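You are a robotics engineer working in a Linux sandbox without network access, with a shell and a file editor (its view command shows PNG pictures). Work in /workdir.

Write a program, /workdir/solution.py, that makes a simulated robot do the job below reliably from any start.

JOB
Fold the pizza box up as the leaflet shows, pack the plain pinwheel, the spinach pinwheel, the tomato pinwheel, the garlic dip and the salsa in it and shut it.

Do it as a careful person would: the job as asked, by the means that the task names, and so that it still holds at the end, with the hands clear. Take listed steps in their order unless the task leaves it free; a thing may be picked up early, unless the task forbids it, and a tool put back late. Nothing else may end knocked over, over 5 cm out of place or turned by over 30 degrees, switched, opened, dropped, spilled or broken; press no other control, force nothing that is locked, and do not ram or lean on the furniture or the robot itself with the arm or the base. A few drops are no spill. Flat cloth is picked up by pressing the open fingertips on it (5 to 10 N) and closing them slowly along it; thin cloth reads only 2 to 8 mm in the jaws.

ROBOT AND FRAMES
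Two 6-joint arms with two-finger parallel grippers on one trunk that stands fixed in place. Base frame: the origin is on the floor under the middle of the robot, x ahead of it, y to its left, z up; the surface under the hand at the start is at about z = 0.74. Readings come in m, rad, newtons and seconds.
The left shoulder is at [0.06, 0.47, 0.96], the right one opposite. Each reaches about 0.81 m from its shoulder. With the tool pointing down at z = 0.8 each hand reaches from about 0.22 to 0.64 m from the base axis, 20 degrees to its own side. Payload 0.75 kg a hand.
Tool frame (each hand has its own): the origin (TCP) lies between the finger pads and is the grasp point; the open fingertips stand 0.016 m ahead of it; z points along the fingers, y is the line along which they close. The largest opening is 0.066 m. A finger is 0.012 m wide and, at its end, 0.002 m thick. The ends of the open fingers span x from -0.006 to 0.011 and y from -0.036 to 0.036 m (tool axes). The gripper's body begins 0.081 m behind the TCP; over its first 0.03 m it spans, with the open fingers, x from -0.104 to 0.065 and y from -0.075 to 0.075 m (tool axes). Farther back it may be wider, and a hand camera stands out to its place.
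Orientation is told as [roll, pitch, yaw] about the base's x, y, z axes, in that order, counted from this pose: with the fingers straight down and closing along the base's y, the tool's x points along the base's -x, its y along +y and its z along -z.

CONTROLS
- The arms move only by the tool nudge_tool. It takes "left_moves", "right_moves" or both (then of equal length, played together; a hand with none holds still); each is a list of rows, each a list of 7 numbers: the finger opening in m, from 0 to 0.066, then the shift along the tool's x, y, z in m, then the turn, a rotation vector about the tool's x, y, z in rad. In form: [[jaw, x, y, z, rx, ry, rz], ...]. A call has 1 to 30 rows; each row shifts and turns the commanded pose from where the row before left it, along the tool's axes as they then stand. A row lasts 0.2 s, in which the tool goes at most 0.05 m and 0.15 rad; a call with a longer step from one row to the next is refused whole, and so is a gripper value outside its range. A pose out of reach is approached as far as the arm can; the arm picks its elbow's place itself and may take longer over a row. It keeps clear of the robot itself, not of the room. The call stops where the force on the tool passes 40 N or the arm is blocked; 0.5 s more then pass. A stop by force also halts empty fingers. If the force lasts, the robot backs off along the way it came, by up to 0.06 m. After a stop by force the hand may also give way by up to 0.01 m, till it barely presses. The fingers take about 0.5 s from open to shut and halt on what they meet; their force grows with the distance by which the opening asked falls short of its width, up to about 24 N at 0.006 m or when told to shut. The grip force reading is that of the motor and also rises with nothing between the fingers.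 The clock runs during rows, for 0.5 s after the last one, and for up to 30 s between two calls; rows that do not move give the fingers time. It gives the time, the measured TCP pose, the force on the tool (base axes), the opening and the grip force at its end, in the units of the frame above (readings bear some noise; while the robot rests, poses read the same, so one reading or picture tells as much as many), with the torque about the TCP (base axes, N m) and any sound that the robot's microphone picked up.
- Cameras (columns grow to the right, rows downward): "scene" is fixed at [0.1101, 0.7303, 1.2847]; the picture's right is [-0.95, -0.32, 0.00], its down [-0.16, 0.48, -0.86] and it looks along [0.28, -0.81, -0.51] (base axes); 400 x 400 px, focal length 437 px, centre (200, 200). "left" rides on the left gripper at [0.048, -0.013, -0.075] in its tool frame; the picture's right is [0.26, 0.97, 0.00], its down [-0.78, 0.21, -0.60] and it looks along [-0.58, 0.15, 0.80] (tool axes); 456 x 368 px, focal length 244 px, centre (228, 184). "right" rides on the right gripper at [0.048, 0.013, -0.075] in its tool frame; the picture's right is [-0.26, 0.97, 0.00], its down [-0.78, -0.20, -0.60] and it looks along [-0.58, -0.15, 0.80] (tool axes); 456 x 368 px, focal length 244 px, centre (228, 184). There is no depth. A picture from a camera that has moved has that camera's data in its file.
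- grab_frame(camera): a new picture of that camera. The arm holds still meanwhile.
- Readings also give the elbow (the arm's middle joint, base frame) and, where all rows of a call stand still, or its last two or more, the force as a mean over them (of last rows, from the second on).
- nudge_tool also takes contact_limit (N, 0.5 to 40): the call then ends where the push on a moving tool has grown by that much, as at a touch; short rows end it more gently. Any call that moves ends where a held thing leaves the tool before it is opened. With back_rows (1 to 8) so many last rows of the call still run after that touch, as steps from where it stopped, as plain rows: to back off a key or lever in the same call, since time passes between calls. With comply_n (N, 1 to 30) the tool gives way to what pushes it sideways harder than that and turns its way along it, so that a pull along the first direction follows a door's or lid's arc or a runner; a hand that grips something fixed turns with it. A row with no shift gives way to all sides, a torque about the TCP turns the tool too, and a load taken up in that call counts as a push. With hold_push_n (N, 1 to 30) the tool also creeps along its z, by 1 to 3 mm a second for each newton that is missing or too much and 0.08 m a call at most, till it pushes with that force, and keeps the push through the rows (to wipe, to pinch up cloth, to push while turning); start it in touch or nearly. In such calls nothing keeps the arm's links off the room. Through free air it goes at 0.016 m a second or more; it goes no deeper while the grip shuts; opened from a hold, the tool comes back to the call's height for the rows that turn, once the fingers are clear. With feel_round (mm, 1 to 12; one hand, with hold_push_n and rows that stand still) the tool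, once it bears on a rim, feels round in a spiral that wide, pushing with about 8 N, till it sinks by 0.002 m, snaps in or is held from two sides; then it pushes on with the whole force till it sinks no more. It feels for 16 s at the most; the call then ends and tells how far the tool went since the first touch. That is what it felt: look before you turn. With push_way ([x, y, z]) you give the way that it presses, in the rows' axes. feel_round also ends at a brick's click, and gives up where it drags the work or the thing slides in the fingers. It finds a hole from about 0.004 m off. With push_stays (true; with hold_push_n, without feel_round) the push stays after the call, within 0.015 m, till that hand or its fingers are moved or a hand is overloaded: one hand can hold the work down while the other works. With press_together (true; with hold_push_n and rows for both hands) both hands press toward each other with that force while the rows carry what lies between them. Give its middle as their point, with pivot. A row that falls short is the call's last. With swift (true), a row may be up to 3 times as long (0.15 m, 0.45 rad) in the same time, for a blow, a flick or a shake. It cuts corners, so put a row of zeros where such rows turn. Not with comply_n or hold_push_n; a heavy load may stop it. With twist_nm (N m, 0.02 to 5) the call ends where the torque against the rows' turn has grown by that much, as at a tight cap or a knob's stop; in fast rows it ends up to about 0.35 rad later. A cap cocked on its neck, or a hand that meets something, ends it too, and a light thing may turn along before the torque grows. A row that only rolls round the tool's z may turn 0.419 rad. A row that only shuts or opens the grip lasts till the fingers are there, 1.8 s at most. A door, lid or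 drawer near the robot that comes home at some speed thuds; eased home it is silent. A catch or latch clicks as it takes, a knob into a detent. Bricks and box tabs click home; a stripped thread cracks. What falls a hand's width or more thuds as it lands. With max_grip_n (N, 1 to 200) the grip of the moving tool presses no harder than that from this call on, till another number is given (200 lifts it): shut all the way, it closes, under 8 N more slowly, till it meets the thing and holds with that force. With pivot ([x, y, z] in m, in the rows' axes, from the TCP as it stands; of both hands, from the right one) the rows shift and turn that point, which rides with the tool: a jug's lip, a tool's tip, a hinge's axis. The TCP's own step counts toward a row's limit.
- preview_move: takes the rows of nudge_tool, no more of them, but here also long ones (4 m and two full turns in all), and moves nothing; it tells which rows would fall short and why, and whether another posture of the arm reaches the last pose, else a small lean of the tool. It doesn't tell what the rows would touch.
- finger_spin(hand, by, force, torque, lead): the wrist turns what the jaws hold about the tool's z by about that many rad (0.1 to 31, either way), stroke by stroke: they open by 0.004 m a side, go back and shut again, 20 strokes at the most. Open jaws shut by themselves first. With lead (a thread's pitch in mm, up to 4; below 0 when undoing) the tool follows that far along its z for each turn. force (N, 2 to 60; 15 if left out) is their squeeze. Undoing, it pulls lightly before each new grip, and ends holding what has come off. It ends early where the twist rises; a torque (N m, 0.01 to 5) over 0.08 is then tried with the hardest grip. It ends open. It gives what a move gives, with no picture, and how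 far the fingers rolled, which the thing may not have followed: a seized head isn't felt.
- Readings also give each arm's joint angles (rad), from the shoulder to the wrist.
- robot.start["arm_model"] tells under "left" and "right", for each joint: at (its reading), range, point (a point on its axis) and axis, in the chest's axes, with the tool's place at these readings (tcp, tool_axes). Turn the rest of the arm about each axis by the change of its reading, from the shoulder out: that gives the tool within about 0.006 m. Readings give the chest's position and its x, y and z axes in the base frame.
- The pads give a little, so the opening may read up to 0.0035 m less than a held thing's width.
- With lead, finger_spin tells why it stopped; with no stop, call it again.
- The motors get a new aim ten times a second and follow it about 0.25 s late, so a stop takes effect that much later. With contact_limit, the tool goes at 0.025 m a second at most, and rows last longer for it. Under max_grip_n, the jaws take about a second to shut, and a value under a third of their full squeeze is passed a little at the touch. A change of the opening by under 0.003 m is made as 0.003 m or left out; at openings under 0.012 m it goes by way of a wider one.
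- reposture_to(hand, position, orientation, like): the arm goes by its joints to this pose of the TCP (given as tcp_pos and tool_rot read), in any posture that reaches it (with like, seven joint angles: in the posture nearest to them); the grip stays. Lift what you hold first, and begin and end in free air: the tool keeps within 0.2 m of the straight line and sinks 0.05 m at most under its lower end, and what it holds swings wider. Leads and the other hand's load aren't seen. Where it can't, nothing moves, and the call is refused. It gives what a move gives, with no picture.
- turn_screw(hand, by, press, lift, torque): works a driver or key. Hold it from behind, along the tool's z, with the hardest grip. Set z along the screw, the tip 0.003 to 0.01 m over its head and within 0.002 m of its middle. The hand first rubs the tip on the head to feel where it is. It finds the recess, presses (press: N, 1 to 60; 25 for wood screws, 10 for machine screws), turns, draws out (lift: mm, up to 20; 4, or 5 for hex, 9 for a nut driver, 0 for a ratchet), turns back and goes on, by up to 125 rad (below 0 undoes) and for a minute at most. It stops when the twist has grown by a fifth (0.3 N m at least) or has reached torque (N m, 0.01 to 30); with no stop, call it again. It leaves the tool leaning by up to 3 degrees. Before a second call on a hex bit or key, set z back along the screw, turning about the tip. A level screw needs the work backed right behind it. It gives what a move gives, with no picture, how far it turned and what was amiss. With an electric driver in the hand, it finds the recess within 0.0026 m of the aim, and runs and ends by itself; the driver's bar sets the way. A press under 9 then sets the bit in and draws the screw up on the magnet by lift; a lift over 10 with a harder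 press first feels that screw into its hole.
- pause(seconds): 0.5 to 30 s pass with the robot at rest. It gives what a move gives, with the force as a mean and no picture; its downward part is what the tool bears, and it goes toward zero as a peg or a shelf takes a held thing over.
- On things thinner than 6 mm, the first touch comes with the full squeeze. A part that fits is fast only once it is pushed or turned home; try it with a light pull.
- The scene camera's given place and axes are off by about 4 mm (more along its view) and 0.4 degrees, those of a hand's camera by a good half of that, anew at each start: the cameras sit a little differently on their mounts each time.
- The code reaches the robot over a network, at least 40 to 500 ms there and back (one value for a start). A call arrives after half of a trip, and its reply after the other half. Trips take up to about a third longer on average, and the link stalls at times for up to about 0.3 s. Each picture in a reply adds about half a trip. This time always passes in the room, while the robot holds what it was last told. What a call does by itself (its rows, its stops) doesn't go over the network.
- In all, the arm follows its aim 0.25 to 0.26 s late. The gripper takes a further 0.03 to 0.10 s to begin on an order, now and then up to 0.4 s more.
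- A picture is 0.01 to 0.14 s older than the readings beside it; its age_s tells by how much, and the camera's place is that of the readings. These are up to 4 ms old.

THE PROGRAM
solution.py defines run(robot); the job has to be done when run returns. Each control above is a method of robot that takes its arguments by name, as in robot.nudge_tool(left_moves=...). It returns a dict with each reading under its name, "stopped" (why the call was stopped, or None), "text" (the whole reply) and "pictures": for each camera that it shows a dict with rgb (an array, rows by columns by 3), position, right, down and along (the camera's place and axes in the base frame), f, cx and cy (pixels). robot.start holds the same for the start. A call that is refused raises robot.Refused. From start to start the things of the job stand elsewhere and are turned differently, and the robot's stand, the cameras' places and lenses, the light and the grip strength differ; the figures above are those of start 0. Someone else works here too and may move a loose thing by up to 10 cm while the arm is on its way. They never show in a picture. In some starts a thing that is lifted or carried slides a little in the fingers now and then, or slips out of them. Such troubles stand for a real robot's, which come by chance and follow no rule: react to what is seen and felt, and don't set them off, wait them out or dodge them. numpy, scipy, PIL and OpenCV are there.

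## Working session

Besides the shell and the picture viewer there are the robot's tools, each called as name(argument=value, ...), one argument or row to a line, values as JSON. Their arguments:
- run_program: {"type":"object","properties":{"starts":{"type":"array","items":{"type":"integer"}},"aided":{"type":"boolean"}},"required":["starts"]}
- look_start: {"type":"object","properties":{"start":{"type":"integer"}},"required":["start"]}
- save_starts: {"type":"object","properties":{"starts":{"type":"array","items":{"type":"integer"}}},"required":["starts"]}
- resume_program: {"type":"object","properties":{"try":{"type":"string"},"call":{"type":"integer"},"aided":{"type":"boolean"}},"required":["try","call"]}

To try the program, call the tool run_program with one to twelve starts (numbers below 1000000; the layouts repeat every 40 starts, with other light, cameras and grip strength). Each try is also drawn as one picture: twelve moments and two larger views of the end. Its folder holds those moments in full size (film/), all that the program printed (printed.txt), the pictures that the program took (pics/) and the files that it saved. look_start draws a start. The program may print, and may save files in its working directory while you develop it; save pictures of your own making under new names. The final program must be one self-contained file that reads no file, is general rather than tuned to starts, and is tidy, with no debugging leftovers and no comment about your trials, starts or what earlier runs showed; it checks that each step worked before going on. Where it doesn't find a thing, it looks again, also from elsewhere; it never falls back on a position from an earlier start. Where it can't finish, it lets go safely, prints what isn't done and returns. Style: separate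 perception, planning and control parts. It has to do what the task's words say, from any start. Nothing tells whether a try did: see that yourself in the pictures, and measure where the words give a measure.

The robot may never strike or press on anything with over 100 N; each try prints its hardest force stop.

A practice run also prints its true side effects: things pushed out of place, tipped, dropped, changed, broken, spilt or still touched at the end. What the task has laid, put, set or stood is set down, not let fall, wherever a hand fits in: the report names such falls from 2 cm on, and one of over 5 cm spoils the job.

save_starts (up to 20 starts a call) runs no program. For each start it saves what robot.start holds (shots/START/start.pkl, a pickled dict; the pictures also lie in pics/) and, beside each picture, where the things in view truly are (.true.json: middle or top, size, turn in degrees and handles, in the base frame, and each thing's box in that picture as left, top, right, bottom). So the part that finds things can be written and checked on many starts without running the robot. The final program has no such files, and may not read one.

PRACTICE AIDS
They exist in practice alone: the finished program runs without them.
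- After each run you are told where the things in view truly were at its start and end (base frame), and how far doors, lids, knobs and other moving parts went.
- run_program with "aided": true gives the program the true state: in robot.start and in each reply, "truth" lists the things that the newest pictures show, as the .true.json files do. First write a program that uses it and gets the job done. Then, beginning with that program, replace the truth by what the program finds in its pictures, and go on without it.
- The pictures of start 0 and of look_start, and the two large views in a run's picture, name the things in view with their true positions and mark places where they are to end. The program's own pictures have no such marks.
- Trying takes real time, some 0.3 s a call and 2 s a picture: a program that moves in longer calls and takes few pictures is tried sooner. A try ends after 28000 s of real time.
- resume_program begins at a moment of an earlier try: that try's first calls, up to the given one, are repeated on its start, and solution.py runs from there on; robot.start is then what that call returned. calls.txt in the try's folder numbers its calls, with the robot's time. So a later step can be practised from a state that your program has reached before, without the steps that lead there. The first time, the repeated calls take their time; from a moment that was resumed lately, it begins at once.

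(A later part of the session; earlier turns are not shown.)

```bash
cd /workdir && cat src/c_plan2.py src/c_plan3.py
```

```text
# ---- what a hand does to the box -----------------------------------------------------
# Each function here turns some choices and the box as it is into a Plan.

class Plan:
    """One hand's moves for one action, in named parts. `contact` is the hand's pose when it takes
    hold of `panel`, `result` is the box as it should be afterwards, and `close` are solids that
    the fingers may come within a few millimetres of."""

    def __init__(self, hand, panel, contact, result, close=(), **parts):
        self.hand, self.panel, self.contact, self.result, self.parts = hand, panel, contact, result, parts
        self.close, self.samples = close, []
        jaw = max(step.jaw or 0 for part in parts.values() for step in part)
        for part in parts.values():
            for k, step in enumerate(part):
                jaw = jaw if step.jaw is None else step.jaw
                if k % 4 == 0 or k == len(part) - 1:
                    self.samples.append(step._replace(jaw=jaw))
        self.start = self.samples[0]

    def __getitem__(self, part):
        return self.parts[part]


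def sprung_back(angle):
    """The angle that a crease keeps when it has been held at `angle` for some seconds."""
    return float(np.clip(0.64 * (angle - 11.5), 0, 85))


def edge_lift(name, flip, along, box):
    """One finger presses the card down just inside a crease while the other drags the panel's edge up."""
    crease, angle, length = box.crease(name), box.angles[name], PANELS[name].length
    inner = max(-12, length - 62.3)
    width, level = length * np.cos(np.radians(angle)) - inner, -1.8
    first = level if angle < 5 else 1

    def at(up, lean, opening, jaw=None, newtons=0):
        return Step(at_crease(crease, inner, along, up + CARD / 2, 90 + lean, flip, offset=opening / 2),
                    jaw, down(newtons, flip * 10))

    return Plan("right", name, at(0, level, OPEN).pose, box.bent({name: angle + 12}),
                near=[at(55, level, OPEN, OPEN), at(8 + length * np.sin(np.radians(angle)), level, OPEN)],
                press=[at(4, level, OPEN), at(0, level, OPEN), at(0, level, OPEN, None, 11), at(0, level, OPEN, None, 22)]
                + ([at(0, first, width + 3, width + 3, 22)] if angle >= 5 else []),
                shut=[at(0, first, width, 0, 22)],
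                work=[at(0, lean, width, None, 22 - lean / 3.5) for lean in (*steps(first, 12, 2), *steps(12, 42, 3.5))],
                leave=[at(1, 25, OPEN, OPEN), at(35, 17, OPEN)])


def squeeze_up(name, flip, along, box):
    """One finger presses the floor down while the other pushes a slanting wall upright; both then bend it further."""
    crease = box.crease(name)

    def at(up, jaw, newtons=0):
        return Step(at_crease(crease, -10, along, up + CARD / 2, 90, flip, offset=jaw / 2), jaw, down(newtons, flip * jaw / 3))

    def held(angle):
        return Step(shift(z=np.interp(angle, (90, 110), (4, 18))) @ on_panel(crease, angle, 4, along, flip))

    return Plan("right", name, at(0, OPEN).pose, box.bent({name: 57}),
                near=[at(up, OPEN) for up in (70, 14, 5, 0, 0)] + [at(0, OPEN, newtons) for newtons in (7, 14, 20)],
                shut=[at(0, jaw, 20) for jaw in steps(OPEN, 16, 5)] + [at(1, 16), held(90)._replace(jaw=0)],
                work=[held(angle) for angle in (*steps(90, 132, 4), *steps(132, 90, 7))],
                leave=[at(2, 50), at(70, OPEN)])


Grasp = namedtuple("Grasp", "panel out along flip skew angle", defaults=(0.0, None))
SCOOP = 47
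DOUBLE_WALL = 6.9


def handling(grasp, course, box, push=FREE):
    """The right hand pinches a panel, which thereby takes the grasp's angle if it has one, and
    leads the box through the shapes of a course: there, and back to where the card is slack."""
    name, extra = grasp.panel, DOUBLE_WALL * (grasp.panel == "front wall")
    grip = shift(z=extra / 2) @ on_panel(np.eye(4), 0, grasp.out, grasp.along, grasp.flip, grasp.skew)
    held = box if grasp.angle is None else box.bent({name: grasp.angle})
    there, back, result = course(held)
    contact = held.frame(name) @ grip
    if grasp.angle == SCOOP:
        length = PANELS[name].length
        near = [Step(at_crease(box.crease(name), out, grasp.along, up, 50, grasp.flip, grasp.skew, offset=-15), 30)
                for out, up in ((length + 38, 50), (length + 14, 5), (length + 9, 3), (length - 15, 2))] + [Step(contact, 12)]
        result = result.bent({name: max(box.angles[name], sprung_back(SCOOP))})
    else:
        entry = pose(contact[:3, :3], (box.frame(name) @ grip)[:3, 3])
        near = [Step(entry @ shift(z=-70), 38 + extra, box=box), Step(entry), Step(contact, 15 + extra)]
    there = [Step(shape.frame(name) @ grip, None, push * min(1, k / 3), shape) for k, shape in enumerate(there)]
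    back = [Step(shape.frame(name) @ grip, None, push * (1 - k / len(back)), shape) for k, shape in enumerate(back, 1)]
    last = (there + back)[-1].pose
    return Plan("right", name, contact, result, near=near, work=there, back=back,
                leave=[Step(last, 28 + extra), Step(last @ shift(z=-55))])


def morph(box, angles, most=5):
    """The shapes on the way from a box's own angles to some others."""
    widest = max(abs(angle - box.angles[name]) for name, angle in angles.items())
    return [box.bent({name: box.angles[name] + k * (angle - box.angles[name]) for name, angle in angles.items()})
            for k in steps(0, 1, most / max(widest, 1e-6))]


def slide(place, box):
    shapes = [box.placed(blend(box.floor, place, k)) for k in steps(0, 1, 0.1)]
    return shapes, [], shapes[-1]


def bend(tops, box):
    slack = {name: max(sprung_back(top - 4), min(box.angles[name], top + 11.5)) for name, top in tops.items()}
    return morph(box, tops), morph(box.bent(tops), slack, 8), box.bent(slack)


def tip(name, top, slack, box):
    """The box is tipped up about one of the floor's creases, whose panel stays on the table."""
    crease = box.crease(name)

    def shape(tilt, angle):
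        return box.bent({name: angle}).placed(crease @ turn(Y, tilt) @ inverse(crease) @ box.floor)

    return ([shape(tilt, max(tilt, box.angles[name])) for tilt in steps(0, top, 4)],
            [shape(tilt, max(tilt, slack)) for tilt in steps(top, 0, 5)], box.bent({name: slack}))


def hold_down(hand, spot, lean, heading, jaw, box, newtons=21):
    """Both fingertips press on a spot of the box; the hand's back leans to the side `heading` degrees from the box's u."""
    contact = box.floor @ shift(*spot) @ turn(Z, heading + 180) @ turn(Y, -lean) @ DOWN @ shift(x=-8.2 if lean else 0)
    return Plan(hand, "floor", contact, box,
                near=[Step(shift(z=75) @ contact, jaw, box=box), Step(shift(z=12) @ contact), Step(contact, box=box)]
                + [Step(contact, None, down(newtons * k)) for k in (0, 0.35, 0.7, 1)],
                leave=[Step(contact, None, down(newtons * k)) for k in (0.6, 0.3, 0)]
                + [Step(shift(z=z) @ contact) for z in (3, 7)] + [Step(shift(z=30) @ contact @ shift(z=-60))])


def drag(spot, lean, heading, place, box):
    """Both fingertips press on the card and take it along over the table."""
    hold = hold_down("right", spot, lean, heading, OPEN, box, 16)
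    work = [Step(shape.floor @ inverse(box.floor) @ hold.contact, None, down(16), shape) for shape in slide(place, box)[0]]
    return Plan("right", "floor", hold.contact, box.placed(place), near=hold["near"], work=work,
                leave=[Step(work[-1].pose), Step(shift(z=60) @ work[-1].pose)])


ROLLED = {"front wall": 89.5, "wall top": 86, "inner wall": 94}
UPRIGHT = {f"{side} {part}": 89.5 for side in SIDES for part in ("side", "front ear")}


def tab_moves(along, flip, skew, box):
    """The fingers take both walls higher up, so that friction can draw the inner one down."""
    def at(z, jaw, newtons=0):
        return Step(at_crease(box.crease("front wall"), -3, along, z, 90, flip, skew), jaw, down(newtons))

    return dict(regrip=[at(3.5, 15), at(15, 15)], draw=[at(15, 0, newtons) for newtons in (8, 12, 16, 20)],
                leave=[at(10, 30), Step(at(10, 30).pose @ shift(z=-70))])


def tab_seat(along, flip, skew, box):
    moves = tab_moves(along, flip, skew, box)
    low = moves["regrip"][0].pose
    return Plan("right", "front wall", low, box.bent({**ROLLED, **UPRIGHT}),
                near=[Step(low @ shift(z=-80), 44), Step(low @ shift(z=-15)), Step(low)], **moves)


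def roll_over(along, flip, skew, box):
    """One finger pushes the front wall up and the inner wall over, presses close to the crease till
    the ears have drawn the sides upright, and takes the inner wall down. The other finger has come to
    lie outside the front wall by then, and both squeeze the tabs along the floor into their slots."""
    crease, (wall0, top0, inner0) = box.crease("front wall"), (box.angles[name] for name in ROLLED)
    curl0 = top0 + inner0

    def place(x, z, rise, jaw, lean, push):
        return Step(at_crease(crease, x, along, z, rise, flip, lean, offset=jaw / 2), jaw, push)

    def at(wall, curl, out, newtons=0.0, away=0.0):
        bent = max(inner0 + min(13, (curl - curl0) / 2), curl - 95)
        shape = box.bent({"front wall": wall, "wall top": curl - bent, "inner wall": bent})
        inner, heading = inverse(crease) @ shape.frame("inner wall"), wall + curl
        x, _, z = apply(inner, np.array([out, 0, -CARD / 2 - away - np.interp(heading, (90, 150), (7, 2))]) * MM) / MM
        rise = np.interp(heading, (60, 140, 180, 205, 230), (48, 55, 68, 78, 90))
        behind = np.interp(heading, (120, 190, 220), (14, 9, 2.5)) + 49 * np.cos(np.radians(wall))
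        jaw = np.clip((behind - x) / np.sin(np.radians(rise)), 4, OPEN)
        level = np.interp(heading, (150, 165, 200, 225), (1, 0, 0.5, 0))
        return place(x, z, rise, jaw, skew * np.interp(heading, (60, 200), (0.3, 1)),
                     pushing(crease[:3, :3] @ inner[:3, 2] * newtons * [level, level, 1], flip * jaw / 2))

    bow = max(20, curl0 + 10)
    rising = [at(wall0 + k * (91 - wall0), curl0 + k * (bow - curl0), 37, 5 * k * k) for k in steps(0, 1, 0.1)]
    sinking = [place(-36, z, 90, 38, skew, down(newtons, flip * 19)) for z, newtons in ((14, 5), (7, 4), (3.5, 4))]
    shut = [place(2 - jaw, 3.5, 90, jaw, skew, down(2, flip * jaw / 2)) for jaw in steps(38, 9, 4)]
    return Plan("left", "inner wall", at(wall0, curl0, 37).pose, box.bent({**ROLLED, **UPRIGHT}),
                near=[at(wall0, curl0, out, 0, away) for out, away in ((80, 12), (48, 12), (37, 4))] + rising,
                work=[at(91, curl, 37, 5) for curl in steps(bow, max(bow, 62), 11)],
                press=[at(*mark) for mark in ((89, 70, 31, 7), (88, 78, 25, 9), (88, 86, 20, 11), (88, 94, 17, 13),
                                              (88, 100, 16, 15), (89, 104, 16, 15), (89, 104, 16, 15))],
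                curl=[at(*mark) for mark in ((89, 108, 22, 11), (89, 114, 28, 9), (89, 122, 33, 8), (89, 135, 37, 7))],
                sink=sinking, shut=shut, **tab_moves(along, flip, skew, box))


SHUT = {"back wall": 88.5, "lid": 92.5, "flap": 90, "far wing": 88, "near wing": 88}


def lid_push(shut, across, skew, box):
    """Both fingertips push the lid from behind: first at its far end, then near its crease, so
    that the back wall is upright before the lid bends over it. To `shut` it, they go on from there."""
    wall, lid = box.angles["back wall"], box.angles["lid"]

    def at(wall, lid, away=0.0, newtons=0.0):
        shape, slope = box.bent({"back wall": wall, "lid": lid}), wall + lid
        out = np.interp(slope, (15, 28, 40, 62, 85, 125, 165), (170, 150, 150, 110, 48, 55, 66))
        rise = np.interp(slope, (35, 62, 90, 130, 168), (8, 22, 42, 56, 62))
        x, _, z = apply(inverse(box.crease("back wall")) @ shape.frame("lid"), np.array([out, 0, -CARD / 2 - away]) * MM) / MM
        hand = at_crease(box.crease("back wall"), x, across, z, rise, 1, skew * np.cos(np.radians(rise))) @ turn(Z, -90)
        push = shape.frame("lid")[:3, 2] * newtons + box.floor[:3, 1] * min(newtons, 3) * 0.3
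        return Step(hand @ shift(x=1.3), 50, pushing(push), shape)

    upright, near = max(lid, 20), [Step(at(wall, lid, 12).pose @ shift(z=-50), 50, box=box), at(wall, lid, 12)]
    work = [at(wall + k * (91 - wall), lid + k * (upright - lid), newtons=2 * k) for k in steps(0, 1, 0.07)]
    if shut:
        return Plan("right", "lid", at(wall, lid).pose, box.bent(SHUT), near=near,
                    work=work + [at(90, angle, newtons=np.interp(angle, (30, 70), (2, 4))) for angle in steps(upright, 72, 3)],
                    enter=[at(90, 77, newtons=5), at(90, 82, newtons=7)], sink=[at(90, 86, newtons=8)],
                    home=[at(90, 90, newtons=9), at(90, 90, newtons=20)],
                    leave=[at(90, 90, newtons=newtons) for newtons in (12, 6, 3, 0, 0)]
                    + [at(90, 90, away) for away in (2, 4, 7, 11, 30)] + [Step(at(90, 90, 70).pose @ shift(z=-40))])
    rest = {"back wall": 41, "lid": max(lid, 10)}
    back = [at(91 + k * (rest["back wall"] - 91), upright + k * (rest["lid"] - upright)) for k in steps(0, 1, 0.1)]
    return Plan("right", "lid", at(wall, lid).pose, box.bent(rest), near=near, work=work, back=back,
                leave=[Step(back[-1].pose @ shift(z=-60))])


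CARRY_HEIGHT = 70


def round_disc(foot, heading, lean):
    """The left hand with its pads on either side of a disc; its fingers point `heading` degrees off the way from its shoulder."""
    above = pose(position=foot + Z * (HEIGHT / 2 + 3) * MM)
    return above @ turn(Z, heading) @ pose(leaning("left", foot, lean)[:3, :3]) @ shift(*-HELD)


def walls(box):
    return box_blocks(box, CARD / 2)[1:]


def pick_up(heading, lean, beside, foot, box):
    """The left hand takes a disc from between other things."""
    contact = round_disc(foot, heading, lean)
    above = shift(z=CARRY_HEIGHT) @ contact
    in_box = np.abs(apply(inverse(box.floor), foot)[:2]).max() < 0.1
    way_in = [above @ shift(z=-25), shift(z=35) @ contact] if in_box else [contact @ shift(z=-70), contact @ shift(z=-25)]
    return Plan("left", "floor", contact, box, beside + walls(box),
                near=[Step(way_in[0], OPEN), Step(way_in[1]), Step(contact)], leave=[Step(above)])


def set_down(spot, heading, lean, beside, box):
    """The left hand lowers the disc that it holds onto a spot of the box's floor."""
    contact = round_disc(apply(box.floor, np.array([*spot, CARD / 2]) * MM), heading, lean)
    above = shift(z=CARRY_HEIGHT) @ contact
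    return Plan("left", "floor", contact, box, beside + walls(box),
                near=[Step(above), Step(shift(z=30) @ contact), Step(contact)], leave=[Step(contact, 58), Step(above)])


def flap_tuck(across, lean, box):
    """The left fingertips keep the box from sliding away, and later push the flap in over the front wall."""
    def at(v, z, newtons=0.0):
        hand = box.floor @ shift(across, v, z) @ turn(Z, -90) @ turn(Y, -lean) @ DOWN @ shift(x=1.3)
        return Step(hand, 44, pushing(-box.floor[:3, 1] * newtons))

    return Plan("left", "floor", at(88, 61).pose, box,
                near=[at(160, 95), at(114, 42), at(105, 40)],
                work=[at(115, 42), at(115, 61), at(102, 61), at(93, 61, 1), at(85, 61, 2)],
                ease=[at(93, 61, 1)], leave=[at(118, 64), at(165, 105)])


# ---- the ways in which each action may be done, the best first -------------------------

FLIPS = (1, -1)
ALONG_WALL = (0, -35, 35, -65, 65)


def lifting(name):
    return Action([partial(edge_lift, name, flip, along) for along in ((0,) if "ear" in name else ALONG_WALL) for flip in FLIPS])


def squeezing(name):
    return Action([partial(squeeze_up, name, flip, along) for along in ALONG_WALL for flip in FLIPS])


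def pinching(grasps, course, holds=(), push=FREE):
    return Action([partial(handling, grasp, course, push=push) for grasp in grasps], holds)


def slanting_ear_grasps(side):
    s = SIDES[side]
    return [Grasp(side + " back ear", 40, 4 * s, flip, skew * s, SCOOP) for skew in (12, 3, 22) for flip in FLIPS]


def wall_grasps(name, angle=None, out=27, aside=55):
    return [Grasp(name, out, along, flip, skew, angle) for skew in (0, -18, 18) for along in (0, -aside, aside) for flip in FLIPS]


def floor_holds():
    """The left hand keeps the box in place."""
    return [partial(hold_down, "left", (u, v, CARD / 2), lean, heading, OPEN) for u, v, lean, heading in (
        (0, 10, 32, 100), (0, 20, 38, 115), (-30, 38, 32, 90), (40, 36, 37, 98), (-25, 20, 38, 112), (45, 22, 39, 112))]


def tilting(side):
    """A slanting ear serves as a handle to give its side a first bend."""
    return pinching(slanting_ear_grasps(side), partial(bend, {side + " side": 50}))


def overbending(name):
    if "wing" in name:
        return pinching(wall_grasps(name, 84, 26, 30), partial(bend, {name: 147}), floor_holds())
    return pinching(wall_grasps(name, 84, 33), partial(bend, {name: 146}))


def rolling(ear):
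    up = SIDES[ear.split()[0]] * (1 if "back" in ear else -1)
    return pinching([Grasp(ear, 36, 4 * up, flip, skew * up) for skew in (90, 78, 102) for flip in FLIPS],
                    partial(bend, {ear: 150}), floor_holds() if "back" in ear else ())


def tipping_forward():
    grasps = [Grasp(side + " side", 30, -along * SIDES[side], flip, -skew * SIDES[side])
              for side in ("near", "far") for skew in (35, 45) for along in (65, 35) for flip in FLIPS]
    holds = [partial(hold_down, "left", (0, 135, CARD / 2), lean, heading, 14) for lean in (30, 37) for heading in (100, 120)]
    return pinching(grasps, partial(tip, "front wall", 52, 26), holds)


def rolling_over():
    return Action([partial(roll_over, along, flip, skew) for skew in (15, 27) for along in (15, 40) for flip in FLIPS],
                  [partial(hold_down, "right", (u, -35, CARD / 2), lean, -90, OPEN, newtons=16) for lean in (34, 26) for u in (0, 30)])


def seating_tabs():
    return Action([partial(tab_seat, along, flip, skew) for skew in (0, -15, 15) for along in (0, -35, 35) for flip in FLIPS])


def pressing_wall_top():
    return Action([partial(hold_down, "right", (0, 98, 52), lean, heading, OPEN, newtons=25) for lean in (0, 15) for heading in (-90, 90)])


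def pressing_lid():
    return Action([partial(hold_down, "right", (0, v, 49), lean, -90, OPEN, newtons=18) for v in (45, 20) for lean in (10, 22, 32)])


def tipping_back():
    return pinching(wall_grasps("front wall"), partial(tip, "back wall", 84, 29), push=down(7))


def raising_wing(wing):
    s = SIDES[wing.split()[0]]
    return pinching([Grasp(wing, 22, -54 * s, flip, -skew * s) for skew in (65, 78, 90) for flip in FLIPS],
                    partial(bend, {wing: 118}), floor_holds())


def raising_flap():
    return pinching([Grasp("flap", 20, along, flip, skew) for skew in (0, -15, 15) for along in (0, -35, 35) for flip in FLIPS],
                    partial(bend, {"flap": 146}), floor_holds())


def pushing_lid(shut=False):
    tucks = [partial(flap_tuck, across, lean) for lean in (36, 41) for across in (0, -30)]
    return Action([partial(lid_push, shut, across, skew) for skew in (0, -20, 20) for across in (0, -30, 30)],
                  tucks if shut else floor_holds())


SPOTS = [(39, -30), (-40, -36), (-3, 7), (38, 46), (-40, 48)]
SPARE_SPOTS = [(u, v) for v in range(-56, 57, 14) for u in range(-56, 57, 14)]
PACKING_LEANS = 30, 22, 37, 14, 44


def setting_down(spot, leans=PACKING_LEANS, beside=()):
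    return Action([partial(set_down, spot, heading, lean, list(beside)) for lean in leans for heading in (-26, -13, -40, 0, 20)])


def picking_up(foot, lean, beside):
    return Action([partial(pick_up, heading, lean + more, beside, foot) for more in (0, -8, 8, -15, 15)
                   for heading in (-25, 0, 25, -50, 50, -75, 75)])


def ferrying(room, foot, others, tray, box):
    """How to take up the disc at `foot` and how to set it down on a free spot in the box, at about the same lean."""
    beside, best, takes = [disc_block(place, 0) for place in others] + rim_blocks(tray), (-3, None, None), {}
    taken = [apply(inverse(box.floor), place)[:2] / MM for place in others]

    def free(spots):
        return [spot for spot in spots if all(np.linalg.norm(spot - place) > 2 * RADIUS + 2 for place in taken)]

    for spots, enough in ((free(SPOTS), 6), (free(SPARE_SPOTS), 0)):
        for spot, lean in itertools.product(spots, PACKING_LEANS):
            if best[0] >= enough:
                break
            spare, put, _ = room.choose(setting_down(spot, [lean], beside), box, best[0])
            if put:
                takes[lean] = takes.get(lean) or room.choose(picking_up(foot, lean, beside), box)
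                best = max(best, (min(spare, takes[lean][0]), takes[lean][1], put), key=lambda way: way[0])
    if not best[1]:
        raise Trouble("there is no room for the hand")
    return partial(pick_up, *best[1].args[:-1]), best[2]


def carrying(box, place):
    grasps = wall_grasps("front wall") if box.angles["inner wall"] > 80 else []
    for side in SIDES:
        if box.angles[side + " side"] > 55:
            grasps += wall_grasps(side + " side", max(84, box.angles[side + " side"]))
        elif box.angles[side + " back ear"] > 12:
            grasps += slanting_ear_grasps(side)
    return pinching(grasps, partial(slide, place))


def dragging(box, place):
    return Action([partial(drag, (u, v, CARD / 2), lean, heading, place)
                   for v in (-90, -170, 0) for u in (0, 50, -50) for lean, heading in ((0, -90), (20, -120))])
```

```bash
cd /workdir && cat src/d_arm.py src/e_work.py
```

```text
# ======================================================================================
# CONTROL
# ======================================================================================

STIFFNESS = np.array([43, 265, 227, 10.4, 37, 10.4])     # of the joints' servos, N m per rad
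ROW_SHIFT, ROW_TURN, ROWS = 0.049, 0.148, 30


def servo_lag(hand, q):
    """How far the joints come to rest off their command: by their load, and either way by friction."""
    load = gravity_torques(hand, q)
    sag = np.array([-0.6, 0, 0, 1, 1.3, -1.3]) + load * [0, 3.2, 3, 16, 12, 0]
    friction = np.array([6, 3, 8.5, 3, 3, 6]) + np.abs(load) * [0, 1.6, 0, 0, 0, 0]
    return sag * 1e-3, friction * 1e-3


class Arm:
    """Moves one hand along true poses, making up for the servos' lag and the readings' errors."""

    def __init__(self, robot, hand, tracker):
        self.robot, self.hand, self.tracker, self.clicks = robot, hand, tracker, 0
        self._read(robot.start)
        self._start_afresh()
        self.jaw, self.loaded, self.partner = min(OPEN, self.width), False, None

    def _read(self, reply):
        self.reply = reply
        rough = np.delete(reply[self.hand + "_joint angles"], 2)
        fine = arm_joints(self.hand, read_pose(reply, self.hand), rough)
        self.q = fine if fine is not None and np.abs(fine - rough).max() < 0.004 else rough
        self.width = reply[self.hand + "_width"] / MM
        self.squeeze = reply[self.hand + "_gripper_force"]

    def _call(self, control, **arguments):
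        try:
            self._read(getattr(self.robot, control)(**arguments))
        except self.robot.Refused as refusal:
            if control == "nudge_tool":
                self._start_afresh()
            raise Trouble(f"the {self.hand} arm refused: {refusal}") from refusal
        self.clicks += str(self.reply.get("heard")).count("click")

    def _start_afresh(self):
        self.aim_q, self.heading, self.push = self.q, np.zeros(6), FREE
        self.trim, self.anchored = np.zeros(6), False
        self.command = arm_chain(self.hand, self.q - servo_lag(self.hand, self.q)[0])[0] @ TIP_TO_TCP

    def _carry_on(self, reply):
        """A stop of the other hand has reset this one's command too, so it takes up its push again."""
        q, jaw, push = self.aim_q, self.jaw, self.push * (0.75 if f"({self.hand} hand)" in reply["stopped"] else 1)
        self._read(reply)
        self._start_afresh()
        for _ in range(3 if push.any() else 0):
            self._call("nudge_tool", **{self.hand + "_moves": self._rows_to(q, jaw, push)})
            if not self.reply["stopped"]:
                break
            self.partner._read(self.reply)
            self.partner._start_afresh()
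            self._start_afresh()

    @property
    def pose(self):
        return self.tracker.hand_pose(self.hand, self.q)

    @property
    def aim(self):
        return self.tracker.hand_pose(self.hand, self.aim_q)

    def _rows_to(self, q, jaw, push):
        self.heading = np.clip(self.heading + (q - self.aim_q) / 0.001, -1, 1)
        self.aim_q, self.jaw, self.push = q, jaw, push
        T, axes, points = arm_chain(self.hand, q)
        sag, friction = servo_lag(self.hand, q)
        torques = np.cross(axes, T[:3, 3] - points) @ push[0] + axes @ np.cross(T[:3, 1], push[1]) * MM
        lead = torques / STIFFNESS + friction * self.heading - sag + self.trim
        target = arm_chain(self.hand, q + lead)[0] @ TIP_TO_TCP
        whole = inverse(self.command) @ target
        count = np.ceil(max(np.linalg.norm(whole[:3, 3]) / ROW_SHIFT,
                            np.linalg.norm(rotation_vector(whole)) / ROW_TURN, 1e-9))
        rows = []
        for left in range(int(count), 0, -1):
            step = blend(np.eye(4), inverse(self.command) @ target, 1 / left)
            rows.append([float(v) for v in (np.clip(jaw, 0, OPEN) * MM, *step[:3, 3], *rotation_vector(step))])
            self.command = self.command @ step
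        self.command = target
        return rows

    def _play(self, marks, **options):
        """Goes through marks of (joints, jaw, push); True if it got to the last one."""
        done, rows, stops = 0, [], 0
        while done < len(marks) or rows:
            while done < len(marks) and len(rows) < ROWS:
                rows += [(done, row) for row in self._rows_to(*marks[done])]
                done += 1
            batch, rows = rows[:ROWS], rows[ROWS:]
            self._call("nudge_tool", **{self.hand + "_moves": [row for _, row in batch]}, **options)
            why = self.reply["stopped"]
            if why or any("out of reach" in key for key in self.reply):
                self._start_afresh()
                if why:
                    self.partner._carry_on(self.reply)
                row, stops = re.search(r"row (\d+)", why or ""), stops + 1
                if not row or stops > 12 or "left the tool" not in why and f"({self.partner.hand} hand)" not in why:
                    return False
                done, rows = batch[min(int(row[1]), len(batch)) - 1][0], []
        return True

    def follow(self, way, pace=1.0, **options):
        """Goes straight from each step's pose to the next; `pace` 1 is 0.1 m or 25 degrees a second."""
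        marks, start = [(self.aim_q, self.jaw, self.push)], self.aim
        for step in way:
            q, jaw, push = marks[-1]
            whole = inverse(start) @ step.pose
            length = max(np.linalg.norm(whole[:3, 3]) / 0.02, np.linalg.norm(rotation_vector(whole)) / 0.087)
            for k in steps(0, 1, pace / max(length, 1e-6)):
                q = self.tracker.joints_for(self.hand, blend(start, step.pose, k), q)
                if q is None:
                    raise Trouble(f"the {self.hand} hand cannot reach")
                marks.append((q, jaw if step.jaw is None else jaw + k * (step.jaw - jaw),
                              push + k * (step.push - push)))
            start = step.pose
        return self._play(marks[1:], **options)

    def move(self, target=None, jaw=None, push=FREE, **options):
        return self.follow([Step(self.aim if target is None else target, jaw, push)], **options)

    def swing(self, postures, jaw=None):
        """Goes through free air by the joints, from each posture to the next."""
        marks, start = [], self.aim_q
        self.trim = np.zeros(6)
        for posture in postures:
            travel = np.abs(posture - start) @ [0.5, 0.5, 0.4, 0.2, 0.2, 0]
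            for k in steps(0, 1, min(0.045 / max(travel, 1e-6), 0.11 / max(np.abs(posture - start).max(), 1e-6))):
                marks.append((start + k * (posture - start), self.jaw if jaw is None else jaw, FREE))
            start = posture
        arrived = self._play(marks)
        self.anchored &= np.linalg.norm((self.pose - self.aim)[:3, 3]) < 0.012
        self.anchor()
        return arrived

    def anchor(self):
        """In free air, gives the robot an absolute command, from which the rows can then be counted."""
        if self.anchored:
            return
        with suppress(Trouble):
            self._call("reposture_to", hand=self.hand, position=self.command[:3, 3].tolist(),
                       orientation=Rotation.from_matrix((self.command @ DOWN)[:3, :3]).as_euler("xyz").tolist(),
                       like=list(self.reply[self.hand + "_joint angles"]))
            self.anchored = True

    def settle(self, within=1.0):
        """In free air, coaxes the joints to their aims till the hand is that many millimetres off at most."""
        for _ in range(4):
            off = inverse(self.aim) @ self.pose
            if np.linalg.norm(off[:3, 3]) < within * MM and np.linalg.norm(rotation_vector(off)) < within * 0.008:
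                return
            short = self.aim_q - self.q
            behind = np.abs(short) > 0.0008
            self.trim += np.where(behind & (short * self.heading > 0.5 * np.abs(short)), 0.8 * short, 0)
            self.heading = np.where(behind, np.sign(short), self.heading)
            self._play([(self.aim_q, self.jaw, FREE)])

    def insist(self, way, most):
        """Goes step by step, and adds the push that it takes to get to each, up to `most` newtons.
        Tells how far it has fallen short of the last one, in millimetres."""
        extra = short = np.zeros(3)
        for step in way:
            if not self.follow([step._replace(push=step.push + pushing(extra))]):
                raise Trouble(f"the {self.hand} hand was stopped")
            T, axes, points = arm_chain(self.hand, self.q)
            levers, short = np.cross(axes, T[:3, 3] - points), (self.aim - self.pose)[:3, 3]
            extra = extra + 0.6 * np.linalg.solve(levers.T @ (levers / STIFFNESS[:, None]), short)
            extra *= min(1, most / np.linalg.norm(extra))
        return short / MM

    def relent(self):
        """Takes out of a push what the joints' friction adds to its reading, which would bring on a force stop."""
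        meant = np.linalg.norm(self.push[0])
        excess = np.linalg.norm(self.reply[self.hand + "_force"]) - meant - 7
        if meant and excess > 1:
            self.move(push=self.push * max(0.5, 1 - excess / meant))

    def grip(self, force=200, jaw=0.0):
        return self.move(jaw=jaw, push=self.push, max_grip_n=force)

    def wait(self, seconds):
        self._call("pause", seconds=seconds)

    def sight(self):
        rgb = self.robot.grab_frame(camera=self.hand)["pictures"][self.hand]["rgb"]
        return self.tracker.sight(self.hand, self.q, self.heading, self.width, rgb, self.loaded)


class Workplace:
    """Both arms with what is known about the room: goes to places and looks at things."""

    def __init__(self, robot):
        self.tracker = Tracker(robot.start)
        self.arms = {hand: Arm(robot, hand, self.tracker) for hand in SIGN}
        self.left, self.right = self.arms["left"], self.arms["right"]
        self.left.partner, self.right.partner = self.right, self.left
        self.room = Room(self.tracker, self.arms)
        self.tray, self.view, self.alarms, self.goods = None, None, {}, {}

    @property
    def box(self):
        return self.tracker.box

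    @property
    def clicks(self):
        return self.left.clicks + self.right.clicks

    def go(self, arm, goal, jaw=OPEN):
        """Through free air to a pose or a posture."""
        q = goal if np.ndim(goal) == 1 else self.tracker.joints_for(arm.hand, goal)
        if q is None:
            raise Trouble(f"the {arm.hand} hand cannot reach")
        arm.anchor()
        jaw = 0 if arm.loaded else jaw
        if not arm.swing(self.room.route(arm.hand, q, max(jaw, arm.width)), jaw):
            raise Trouble(f"the {arm.hand} arm was stopped on its way")

    def park(self, arm):
        rest = pose(position=(0.29, -0.52 * SIGN[arm.hand], 1.06)) @ DOWN
        if np.linalg.norm((arm.pose - rest)[:3, 3]) > 0.03:
            self.go(arm, rest)

    def look(self, arm, search=0.0):
        sight = arm.sight()
        verdict = self.tracker.correct(sight, search)
        self.view = self.tracker.camera(arm.hand, arm.q, arm.heading), sight.picture
        return verdict

    def look_at(self, arm, target, distances, like=DOWN, spread=30):
        """Takes the nearest of some viewpoints of a place."""
        views = self.room.viewpoints(arm.hand, np.asarray(target), like, distances, spread, 8)
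        views = views or self.room.viewpoints(arm.hand, np.asarray(target), like, (0.15, 0.55), 80, 4)
        if not views:
            raise Trouble(f"the {arm.hand} hand finds nowhere to look from")
        self.go(arm, min(views, key=lambda q: travel(q, arm.q)))

    def find_box(self, arm, within=0.13):
        """Looks for the box from high up, wherever it has got to."""
        for attempt in range(6):
            self.look_at(arm, apply(self.box.floor, (0, self.room.random.uniform(-0.08, 0.05), 0)), (0.34, 0.46),
                         spread=20 + 10 * attempt)
            if self.look(arm, within) == FITS and self.tracker.last.matched > 300:
                return
        raise Trouble("the box is not to be seen")

    def study(self, arm, spots, measures, within, distances=(0.14, 0.3), tries=4, decide=False):
        """Looks at some spots, given as hand poses, till the doubt about some measures is small; to `decide`,
        also till the estimate has no rival. Tells whether the box has been seen to be as estimated."""
        tracker, seen = self.tracker, False

        def drawback(q):
            telling = np.log(tracker.contrast(arm.hand, q) + 200) if decide and tracker.rival else 0
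            return np.log(tracker.doubt(measures, arm.hand, q) + within / 2) + 0.25 * travel(q, arm.q) - telling / 2

        for attempt in range(tries):
            views = [q for T in spots for q in self.room.viewpoints(
                arm.hand, T[:3, 3], T, distances, 45 + 10 * attempt, 40 // len(spots))]
            if not views:
                distances = (distances[0], distances[1] + 0.1)
                continue
            self.go(arm, min(views, key=drawback))
            verdict = self.look(arm)
            if verdict == DIFFERS and self.look(arm, 0.05) != FITS:
                self.find_box(arm)
            seen |= verdict != UNCLEAR
            if verdict == FITS and tracker.doubt(measures) < within and not (decide and tracker.rival):
                break
        return seen

    def check(self, arm, creases):
        """Looks how far some creases are bent."""
        creases = list({**dict.fromkeys(creases), **self.tracker.rival})
        places = [apply(self.box.frame(name), PANELS[name].outline.mean(0)) for name in creases]
        spots = [leaning(arm.hand, place, 15) @ turn(Z, roll) for place in places for roll in (-70, 0, 70)]
        if not self.study(arm, spots, self.tracker.bends(creases), 1.5, tries=5, decide=True):
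            raise Trouble("the box is not clearly seen")
        self.tracker.rival = {}

    def box_is_elsewhere(self, arm):
        """Looks whether the box has left its place. An alarm that has just proved false is not raised again."""
        last = self.alarms.pop(arm.hand, None)
        if self.look(arm) != DIFFERS or last is not None and np.linalg.norm(last - self.box.floor[:3, 3]) < 0.008:
            return False
        self.alarms[arm.hand] = self.box.floor[:3, 3]
        self.tracker.expect(slip=30)
        return True

    def in_box(self, place, edge=72):
        return np.abs(apply(inverse(self.box.floor), place)[:2]).max() < edge * MM

    def _ground(self, place):
        if self.in_box(place, 97):
            return TABLE + CARD * MM
        return TABLE + TRAY_FLOOR * MM * (np.abs(apply(inverse(self.tray), place) / MM) < TRAY / 2)[:2].all()

    def spot(self, middle, within):
        """Notes where the left camera shows goods round a place, and returns their names."""
        self.look(self.left)
        camera, picture = self.view
        found = name_discs(find_discs(camera, picture, middle, within), self.goods)
        for name, disc in found.items():
            self.goods[name] = camera.on_level(camera.pixels(disc.top), self._ground(disc.top) + HEIGHT * MM) - Z * HEIGHT * MM
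        self.room.things["goods"] = [disc_block(foot, 10) for foot in self.goods.values()]
        return list(found)

    def seek(self, name, first):
        """Looks for one of the goods: at a likely place, then at the tray, the box and all round them."""
        tray, box = self.tray[:3, 3], self.box.floor[:3, 3]
        for attempt, place in enumerate([first, first, tray, box] + [tray, (tray + box) / 2, box] * 3):
            place = place + self.room.random.normal(0, 0.008 * attempt, 3) * [1, 1, 0]
            self.look_at(self.left, place, (0.22, 0.34), leaning("left", place, 5), 25 + 3 * attempt)
            if name in self.spot(place, 0.2):
                return
        self.goods.pop(name, None)
        raise Trouble(f"the {name} is not to be seen")

    def survey(self):
        """Finds the blank and what stands round it, and learns the errors of both arms on the blank's outline."""
        right, left = self.right, self.left
        for arm in (right, left):
            arm.anchor()
        self.park(left)
        self.find_box(right, 0.2)
        self.room.things["unseen"] = [block(np.eye(4), (500, -900, 740), (900, 900, 1010), 0),
                                      block(np.eye(4), (150, 0, 740), (900, 900, 870), 0)]
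        self._learn_arm(right, [(u, v) for u in (-120, 120) for v in (-260, -120, 100)], 3)
        leaflet = self._find(right, find_leaflet, (0.66, -0.2, 0.84), turn(Y, -50) @ DOWN, "leaflet")
        self.room.things["leaflet"] = [block(leaflet, -LEAFLET / 2 * [0, 1, 0], LEAFLET * [0, 0.5, 1] + [150, 0, 0], 14)]
        self.tracker.lookalikes += faces(leaflet, -LEAFLET / 2 * [0, 1, 0], LEAFLET * [0, 0.5, 1])
        self.room.things["unseen"] = [block(np.eye(4), (150, 0, 740), (900, 900, 870), 0)]
        self._learn_arm(right, [(u, v) for u in (-120, 120) for v in (-260, -120, 100)], 4)
        self.park(right)
        self._learn_arm(left, [(u, 150) for u in (-100, 0, 100)], 3, (0.28, 0.42))
        self.find_tray((0.44, 0.2, TABLE))
        self.look_at(left, (0.43, 0.42, TABLE), (0.36, 0.46))
        self.look(left)
        clutter = [(np.eye(4), (*spots.min(0) / MM, 740), (*spots.max(0) / MM, 855)) for spots in find_clutter(*self.view)]
        self.room.things["clutter"] = [block(frame, low - 50 * Z, high, 10) for frame, low, high in clutter]
        for thing in clutter + [(self.tray, -TRAY / 2 * [0.85, 0.8, 0], TRAY / 2 * [0.85, 0.8, 4])]:
            self.tracker.lookalikes += faces(*thing)
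        del self.room.things["unseen"]
        self._learn_arm(left, [(u, 150) for u in (-100, 0, 100)], 4)

    def find_tray(self, near):
        self.tray = self._find(self.left, find_tray, near, DOWN, "tray")
        self.room.things["tray"] = tray_blocks(self.tray)

    def _learn_arm(self, arm, places, looks, distances=(0.14, 0.36)):
        spots = [leaning(arm.hand, apply(self.box.floor, np.array([u, v, 0]) * MM), 30) @ turn(X, lean) @ turn(Z, roll)
                 for (u, v), (lean, roll) in zip(itertools.cycle(places), itertools.product((-25, 25), (-100, 0, 100)))]
        misses = np.concatenate([self.tracker.misses(arm.hand, T, "floor") for T in spots])
        joints = np.degrees(np.eye(len(FIRST_SPREAD))[PART[arm.hand, "joints"]])
        self.study(arm, spots, np.r_[misses, joints], 0, distances, looks)

    def _find(self, arm, finder, where, like, name):
        views = []
        for attempt in range(6):
            self.look_at(arm, where + self.room.random.normal(0, 0.02 * attempt, 3) * [1, 1, 0], (0.34, 0.48), like)
            self.look(arm)
            views.append(self.view)
            found = finder(views[-3:]) if len(views) > 1 else None
            if found is not None:
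                return found
        raise Trouble(f"the {name} is not to be seen")
```

```bash
cd /workdir && cat src/a_model.py
```

```text
"""Fold a pizza box from its flat blank, pack five things in it and shut it.

Parts of this file: models (arm, gripper, box), perception, control, planning, and the job.
Poses are 4 x 4 matrices in metres; a hand's pose is that of the point midway between its
fingertips. Places on the box are given in millimetres and angles in degrees.
"""
import itertools
import re
from collections import namedtuple
from contextlib import contextmanager, suppress
from functools import partial

import cv2
import numpy as np
from scipy.optimize import linear_sum_assignment
from scipy.sparse.csgraph import dijkstra
from scipy.spatial.transform import Rotation

# ======================================================================================
# MODELS
# ======================================================================================

MM = 0.001
TABLE = 0.74
X, Y, Z = np.eye(3)


def pose(rotation=np.eye(3), position=(0, 0, 0)):
    T = np.zeros((4, 4))
    T[:3, :3], T[:3, 3], T[3, 3] = rotation, position, 1
    return T


def shift(x=0.0, y=0.0, z=0.0):
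    """A translation given in millimetres."""
    return pose(position=(x * MM, y * MM, z * MM))


def spin(vector):
    """The rotation matrix of a rotation vector."""
    return cv2.Rodrigues(np.asarray(vector, float))[0]


def turn(axis, degrees):
    return pose(spin(axis * np.radians(degrees)))


def rotation_vector(R):
    return Rotation.from_matrix(R[:3, :3]).as_rotvec()


def inverse(T):
    return pose(T[:3, :3].T, -T[:3, :3].T @ T[:3, 3])


def apply(T, points):
    return np.asarray(points) @ T[:3, :3].T + T[:3, 3]


def blend(A, B, k):
    return pose(A[:3, :3] @ spin(k * rotation_vector(A[:3, :3].T @ B[:3, :3])),
                A[:3, 3] + k * (B[:3, 3] - A[:3, 3]))


def apart(A, B):
    """How far two poses are from each other, with a turn counted as the way of a point 0.15 m out."""
    return np.hypot(np.linalg.norm((A - B)[:3, 3]), 0.15 * np.linalg.norm(rotation_vector(inverse(A) @ B)))


def steps(first, last, most):
    """Values from just after `first` to `last`, at most `most` apart."""
    return np.linspace(first, last, max(1, int(np.ceil(abs(last - first) / most))) + 1)[1:]


# ---- the arms ------------------------------------------------------------------------

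SIGN = {"left": -1, "right": 1}
OTHER = {"left": "right", "right": "left"}
SHOULDER = {"left": np.array([0.06, 0.47, 0.96]), "right": np.array([0.06, -0.47, 0.96])}
UPPER_ARM, FOREARM, HAND = np.array([0.05955, 0.0, 0.3]), 0.3, 0.2157
JOINT_RANGE = np.array([[-3.05, -1.815, 0.035, -3.05, -1.83, -3.05], [3.05, 1.222, 3.107, 3.05, 2.2, 3.05]])
WRIST_TO_TOOL = np.array([[0, 0, 1], [0, 1, 0], [-1, 0, 0.0]])
DOWN = pose(np.diag([-1.0, 1.0, -1.0]))
TIP_TO_TCP = shift(z=-16)
OPEN = 66.0


def read_pose(reply, hand):
    """A hand's pose as the robot reads it."""
    turned = Rotation.from_euler("xyz", reply[hand + "_tool_rot"]).as_matrix()
    return pose(turned, reply[hand + "_tcp_pos"]) @ DOWN @ inverse(TIP_TO_TCP)


def arm_chain(hand, q):
    """The hand's pose, the joints' axes and a point on each axis."""
    s, shoulder = SIGN[hand], SHOULDER[hand]
    waist = spin(Z * s * q[0])
    elbow = shoulder + waist @ spin(Y * q[1]) @ UPPER_ARM
    fore = waist @ spin(Y * (q[1] + q[2] - np.pi / 2))
    wrist = elbow + fore[:, 0] * FOREARM
    rolled = fore @ spin(X * s * q[3])
    last = rolled @ spin(Y * q[4]) @ spin(X * s * q[5])
    axes = np.array([s * Z, waist[:, 1], waist[:, 1], s * fore[:, 0], rolled[:, 1], s * last[:, 0]])
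    points = np.array([shoulder, shoulder, elbow, elbow, wrist, wrist])
    return pose(last @ WRIST_TO_TOOL, wrist + last[:, 0] * HAND), axes, points


def arm_joints(hand, T, like=None):
    """The joint angles for a hand pose, elbow up; None if it is too far.
    With `like`, the wrist takes the posture nearest to those angles."""
    s = SIGN[hand]
    w = T[:3, 3] - T[:3, 2] * HAND - SHOULDER[hand]
    upper, far = np.linalg.norm(UPPER_ARM), np.linalg.norm(w)
    if not 0.02 < far < upper + FOREARM - 1e-4:
        return None
    yaw, bend = np.arctan2(w[1], w[0]), np.arctan2(UPPER_ARM[0], UPPER_ARM[2])
    lift = np.arccos((upper ** 2 + far ** 2 - FOREARM ** 2) / (2 * upper * far))
    q1 = np.pi / 2 - np.arcsin(w[2] / far) - lift - bend
    q2 = np.pi + bend - np.arccos((upper ** 2 + FOREARM ** 2 - far ** 2) / (2 * upper * FOREARM))
    M = (spin(Z * yaw) @ spin(Y * (q1 + q2 - np.pi / 2))).T @ T[:3, :3] @ WRIST_TO_TOOL.T
    q = np.array([s * yaw, q1, q2, s * np.arctan2(M[1, 0], -M[2, 0]),
                  np.arccos(np.clip(M[0, 0], -1, 1)), s * np.arctan2(M[0, 1], M[0, 2])])
    if like is None:
        return q
    both = [like + (p - like + np.pi) % (2 * np.pi) - np.pi for p in (q, other_wrist(q))]
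    return min(both, key=lambda p: np.abs(p - like).sum())


def other_wrist(q):
    """The same hand pose with the forearm rolled half a turn."""
    return (q * [1, 1, 1, 1, -1, 1] + [0, 0, 0, np.pi, 0, np.pi] + np.pi) % (2 * np.pi) - np.pi


def joint_margin(q):
    return min((q - JOINT_RANGE[0]).min(), (JOINT_RANGE[1] - q).min())


def gravity_torques(hand, q):
    T, axes, points = arm_chain(hand, q)
    torque = np.zeros(6)
    for mass, centre, joints in ((0.8, (points[1] + points[2]) / 2, 2), (0.6, (points[2] + points[4]) / 2, 4),
                                 (0.8, points[4] + T[:3, 2] * 0.08, 6)):
        lever = centre - points[:joints]
        torque[:joints] += 9.81 * mass * (axes[:joints, 1] * lever[:, 0] - axes[:joints, 0] * lever[:, 1])
    return torque


# ---- the box -------------------------------------------------------------------------
# The blank's own frame lies in the middle of the floor, halfway through the card:
# u points to the far side, v to the front wall.

CARD = 2.6
SIDES = {"far": 1, "near": -1}


class Panel:
    """A stiff piece of the blank. Its frame sits on its crease: x runs out over the panel,
    y along the crease, and z out of the face that ends up inside the box."""

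    def __init__(self, parent, crease, heading, outline):
        self.parent = parent
        self.flat = shift(*crease) @ turn(Z, heading)
        self.outline = apply(inverse(self.flat), np.c_[outline, np.zeros(len(outline))] * MM)
        x, y = self.outline[:, 0], self.outline[:, 1]
        if (x * np.roll(y, -1) - y * np.roll(x, -1)).sum() < 0:
            self.outline = self.outline[::-1]
        self.length = x.max() / MM


def _panels():
    def both(half):
        return half + [(-u, v) for u, v in half[::-1]]

    panels = {
        "floor": Panel(None, (0, 0), 0, both([(96.5, -101.6), (96.5, 101.6)])),
        "front wall": Panel("floor", (0, 101.6), 90, both([(98, 101.6), (98, 150.5)])),
        "wall top": Panel("front wall", (0, 150.5), 90, both([(96, 150.5), (96, 157.4)])),
        "inner wall": Panel("wall top", (0, 157.4), 90, both(
            [(94.5, 157.4), (92, 203), (71, 203), (68, 206), (37, 206), (34, 203)])),
        "back wall": Panel("floor", (0, -101.6), -90, both([(96.5, -101.6), (96.5, -150.8)])),
        "lid": Panel("back wall", (0, -150.8), -90, both([(92.2, -150.8), (92.2, -343.5)])),
        "flap": Panel("lid", (0, -343.5), -90, both([(86, -343.5), (75, -383.5)])),
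    }
    for side, s in SIDES.items():
        def sided(points):
            return [(s * u, v) for u, v in points]

        panels[side + " side"] = Panel("floor", (s * 96.5, 0), 90 - 90 * s, sided(
            [(96.5, -98.2), (145.5, -98.2), (145.5, 98.2), (96.5, 98.2)]))
        panels[side + " front ear"] = Panel(side + " side", (s * 122, 98.2), 90, sided(
            [(100, 98.2), (143.5, 98.2), (143.5, 138), (134, 156.4), (100, 156.4)]))
        panels[side + " back ear"] = Panel(side + " side", (s * 122, -98.2), -90, sided(
            [(100, -98.2), (143.5, -98.2), (143.5, -138), (134, -156.4), (100, -156.4)]))
        panels[side + " wing"] = Panel("lid", (s * 92.2, -250), 90 - 90 * s, sided(
            [(92.2, -157), (103.5, -161.5), (114, -171.5), (122.3, -185), (131.1, -201), (131.1, -322), (92.2, -337)]))
    return panels


PANELS = _panels()
CREASES = list(PANELS)[1:]
HINGES = {name: inverse(PANELS[PANELS[name].parent].flat) @ PANELS[name].flat for name in CREASES}


def lineage(name):
    """A panel and the panels that carry it."""
    return [name] + lineage(PANELS[name].parent) if name else []


class Box:
    """The place of the box's floor and the angles of its creases."""

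    def __init__(self, floor, angles):
        self.floor, self.angles, self._frames = floor, dict(angles), {"floor": floor}

    def bent(self, angles):
        return Box(self.floor, {**self.angles, **angles})

    def placed(self, floor):
        return Box(floor, self.angles)

    def frame(self, name):
        if name not in self._frames:
            self._frames[name] = self.crease(name) @ turn(Y, -self.angles[name])
        return self._frames[name]

    def frames(self):
        return {name: self.frame(name) for name in PANELS}

    def crease(self, name):
        """The frame that a panel would have if it lay flat with the one that carries it."""
        return self.frame(PANELS[name].parent) @ HINGES[name]


def on_table(x, y, yaw):
    return pose(spin(Z * yaw), (x, y, TABLE + CARD * MM / 2))


# ---- the other things ----------------------------------------------------------------

LEAFLET_LEAN, LEAFLET = turn(Y, 28.6), np.array([0, 415, 301])
TRAY, TRAY_FLOOR, TRAY_RIM = np.array([270, 170, 12]), 4, 9
GOODS = "plain pinwheel", "spinach pinwheel", "tomato pinwheel", "garlic dip", "salsa"
RADIUS, HEIGHT = 24.8, 20      # each of them is such a disc
HELD = np.array([3.5, 0, -6])  # the place in the hand's frame where the pads hold one
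```

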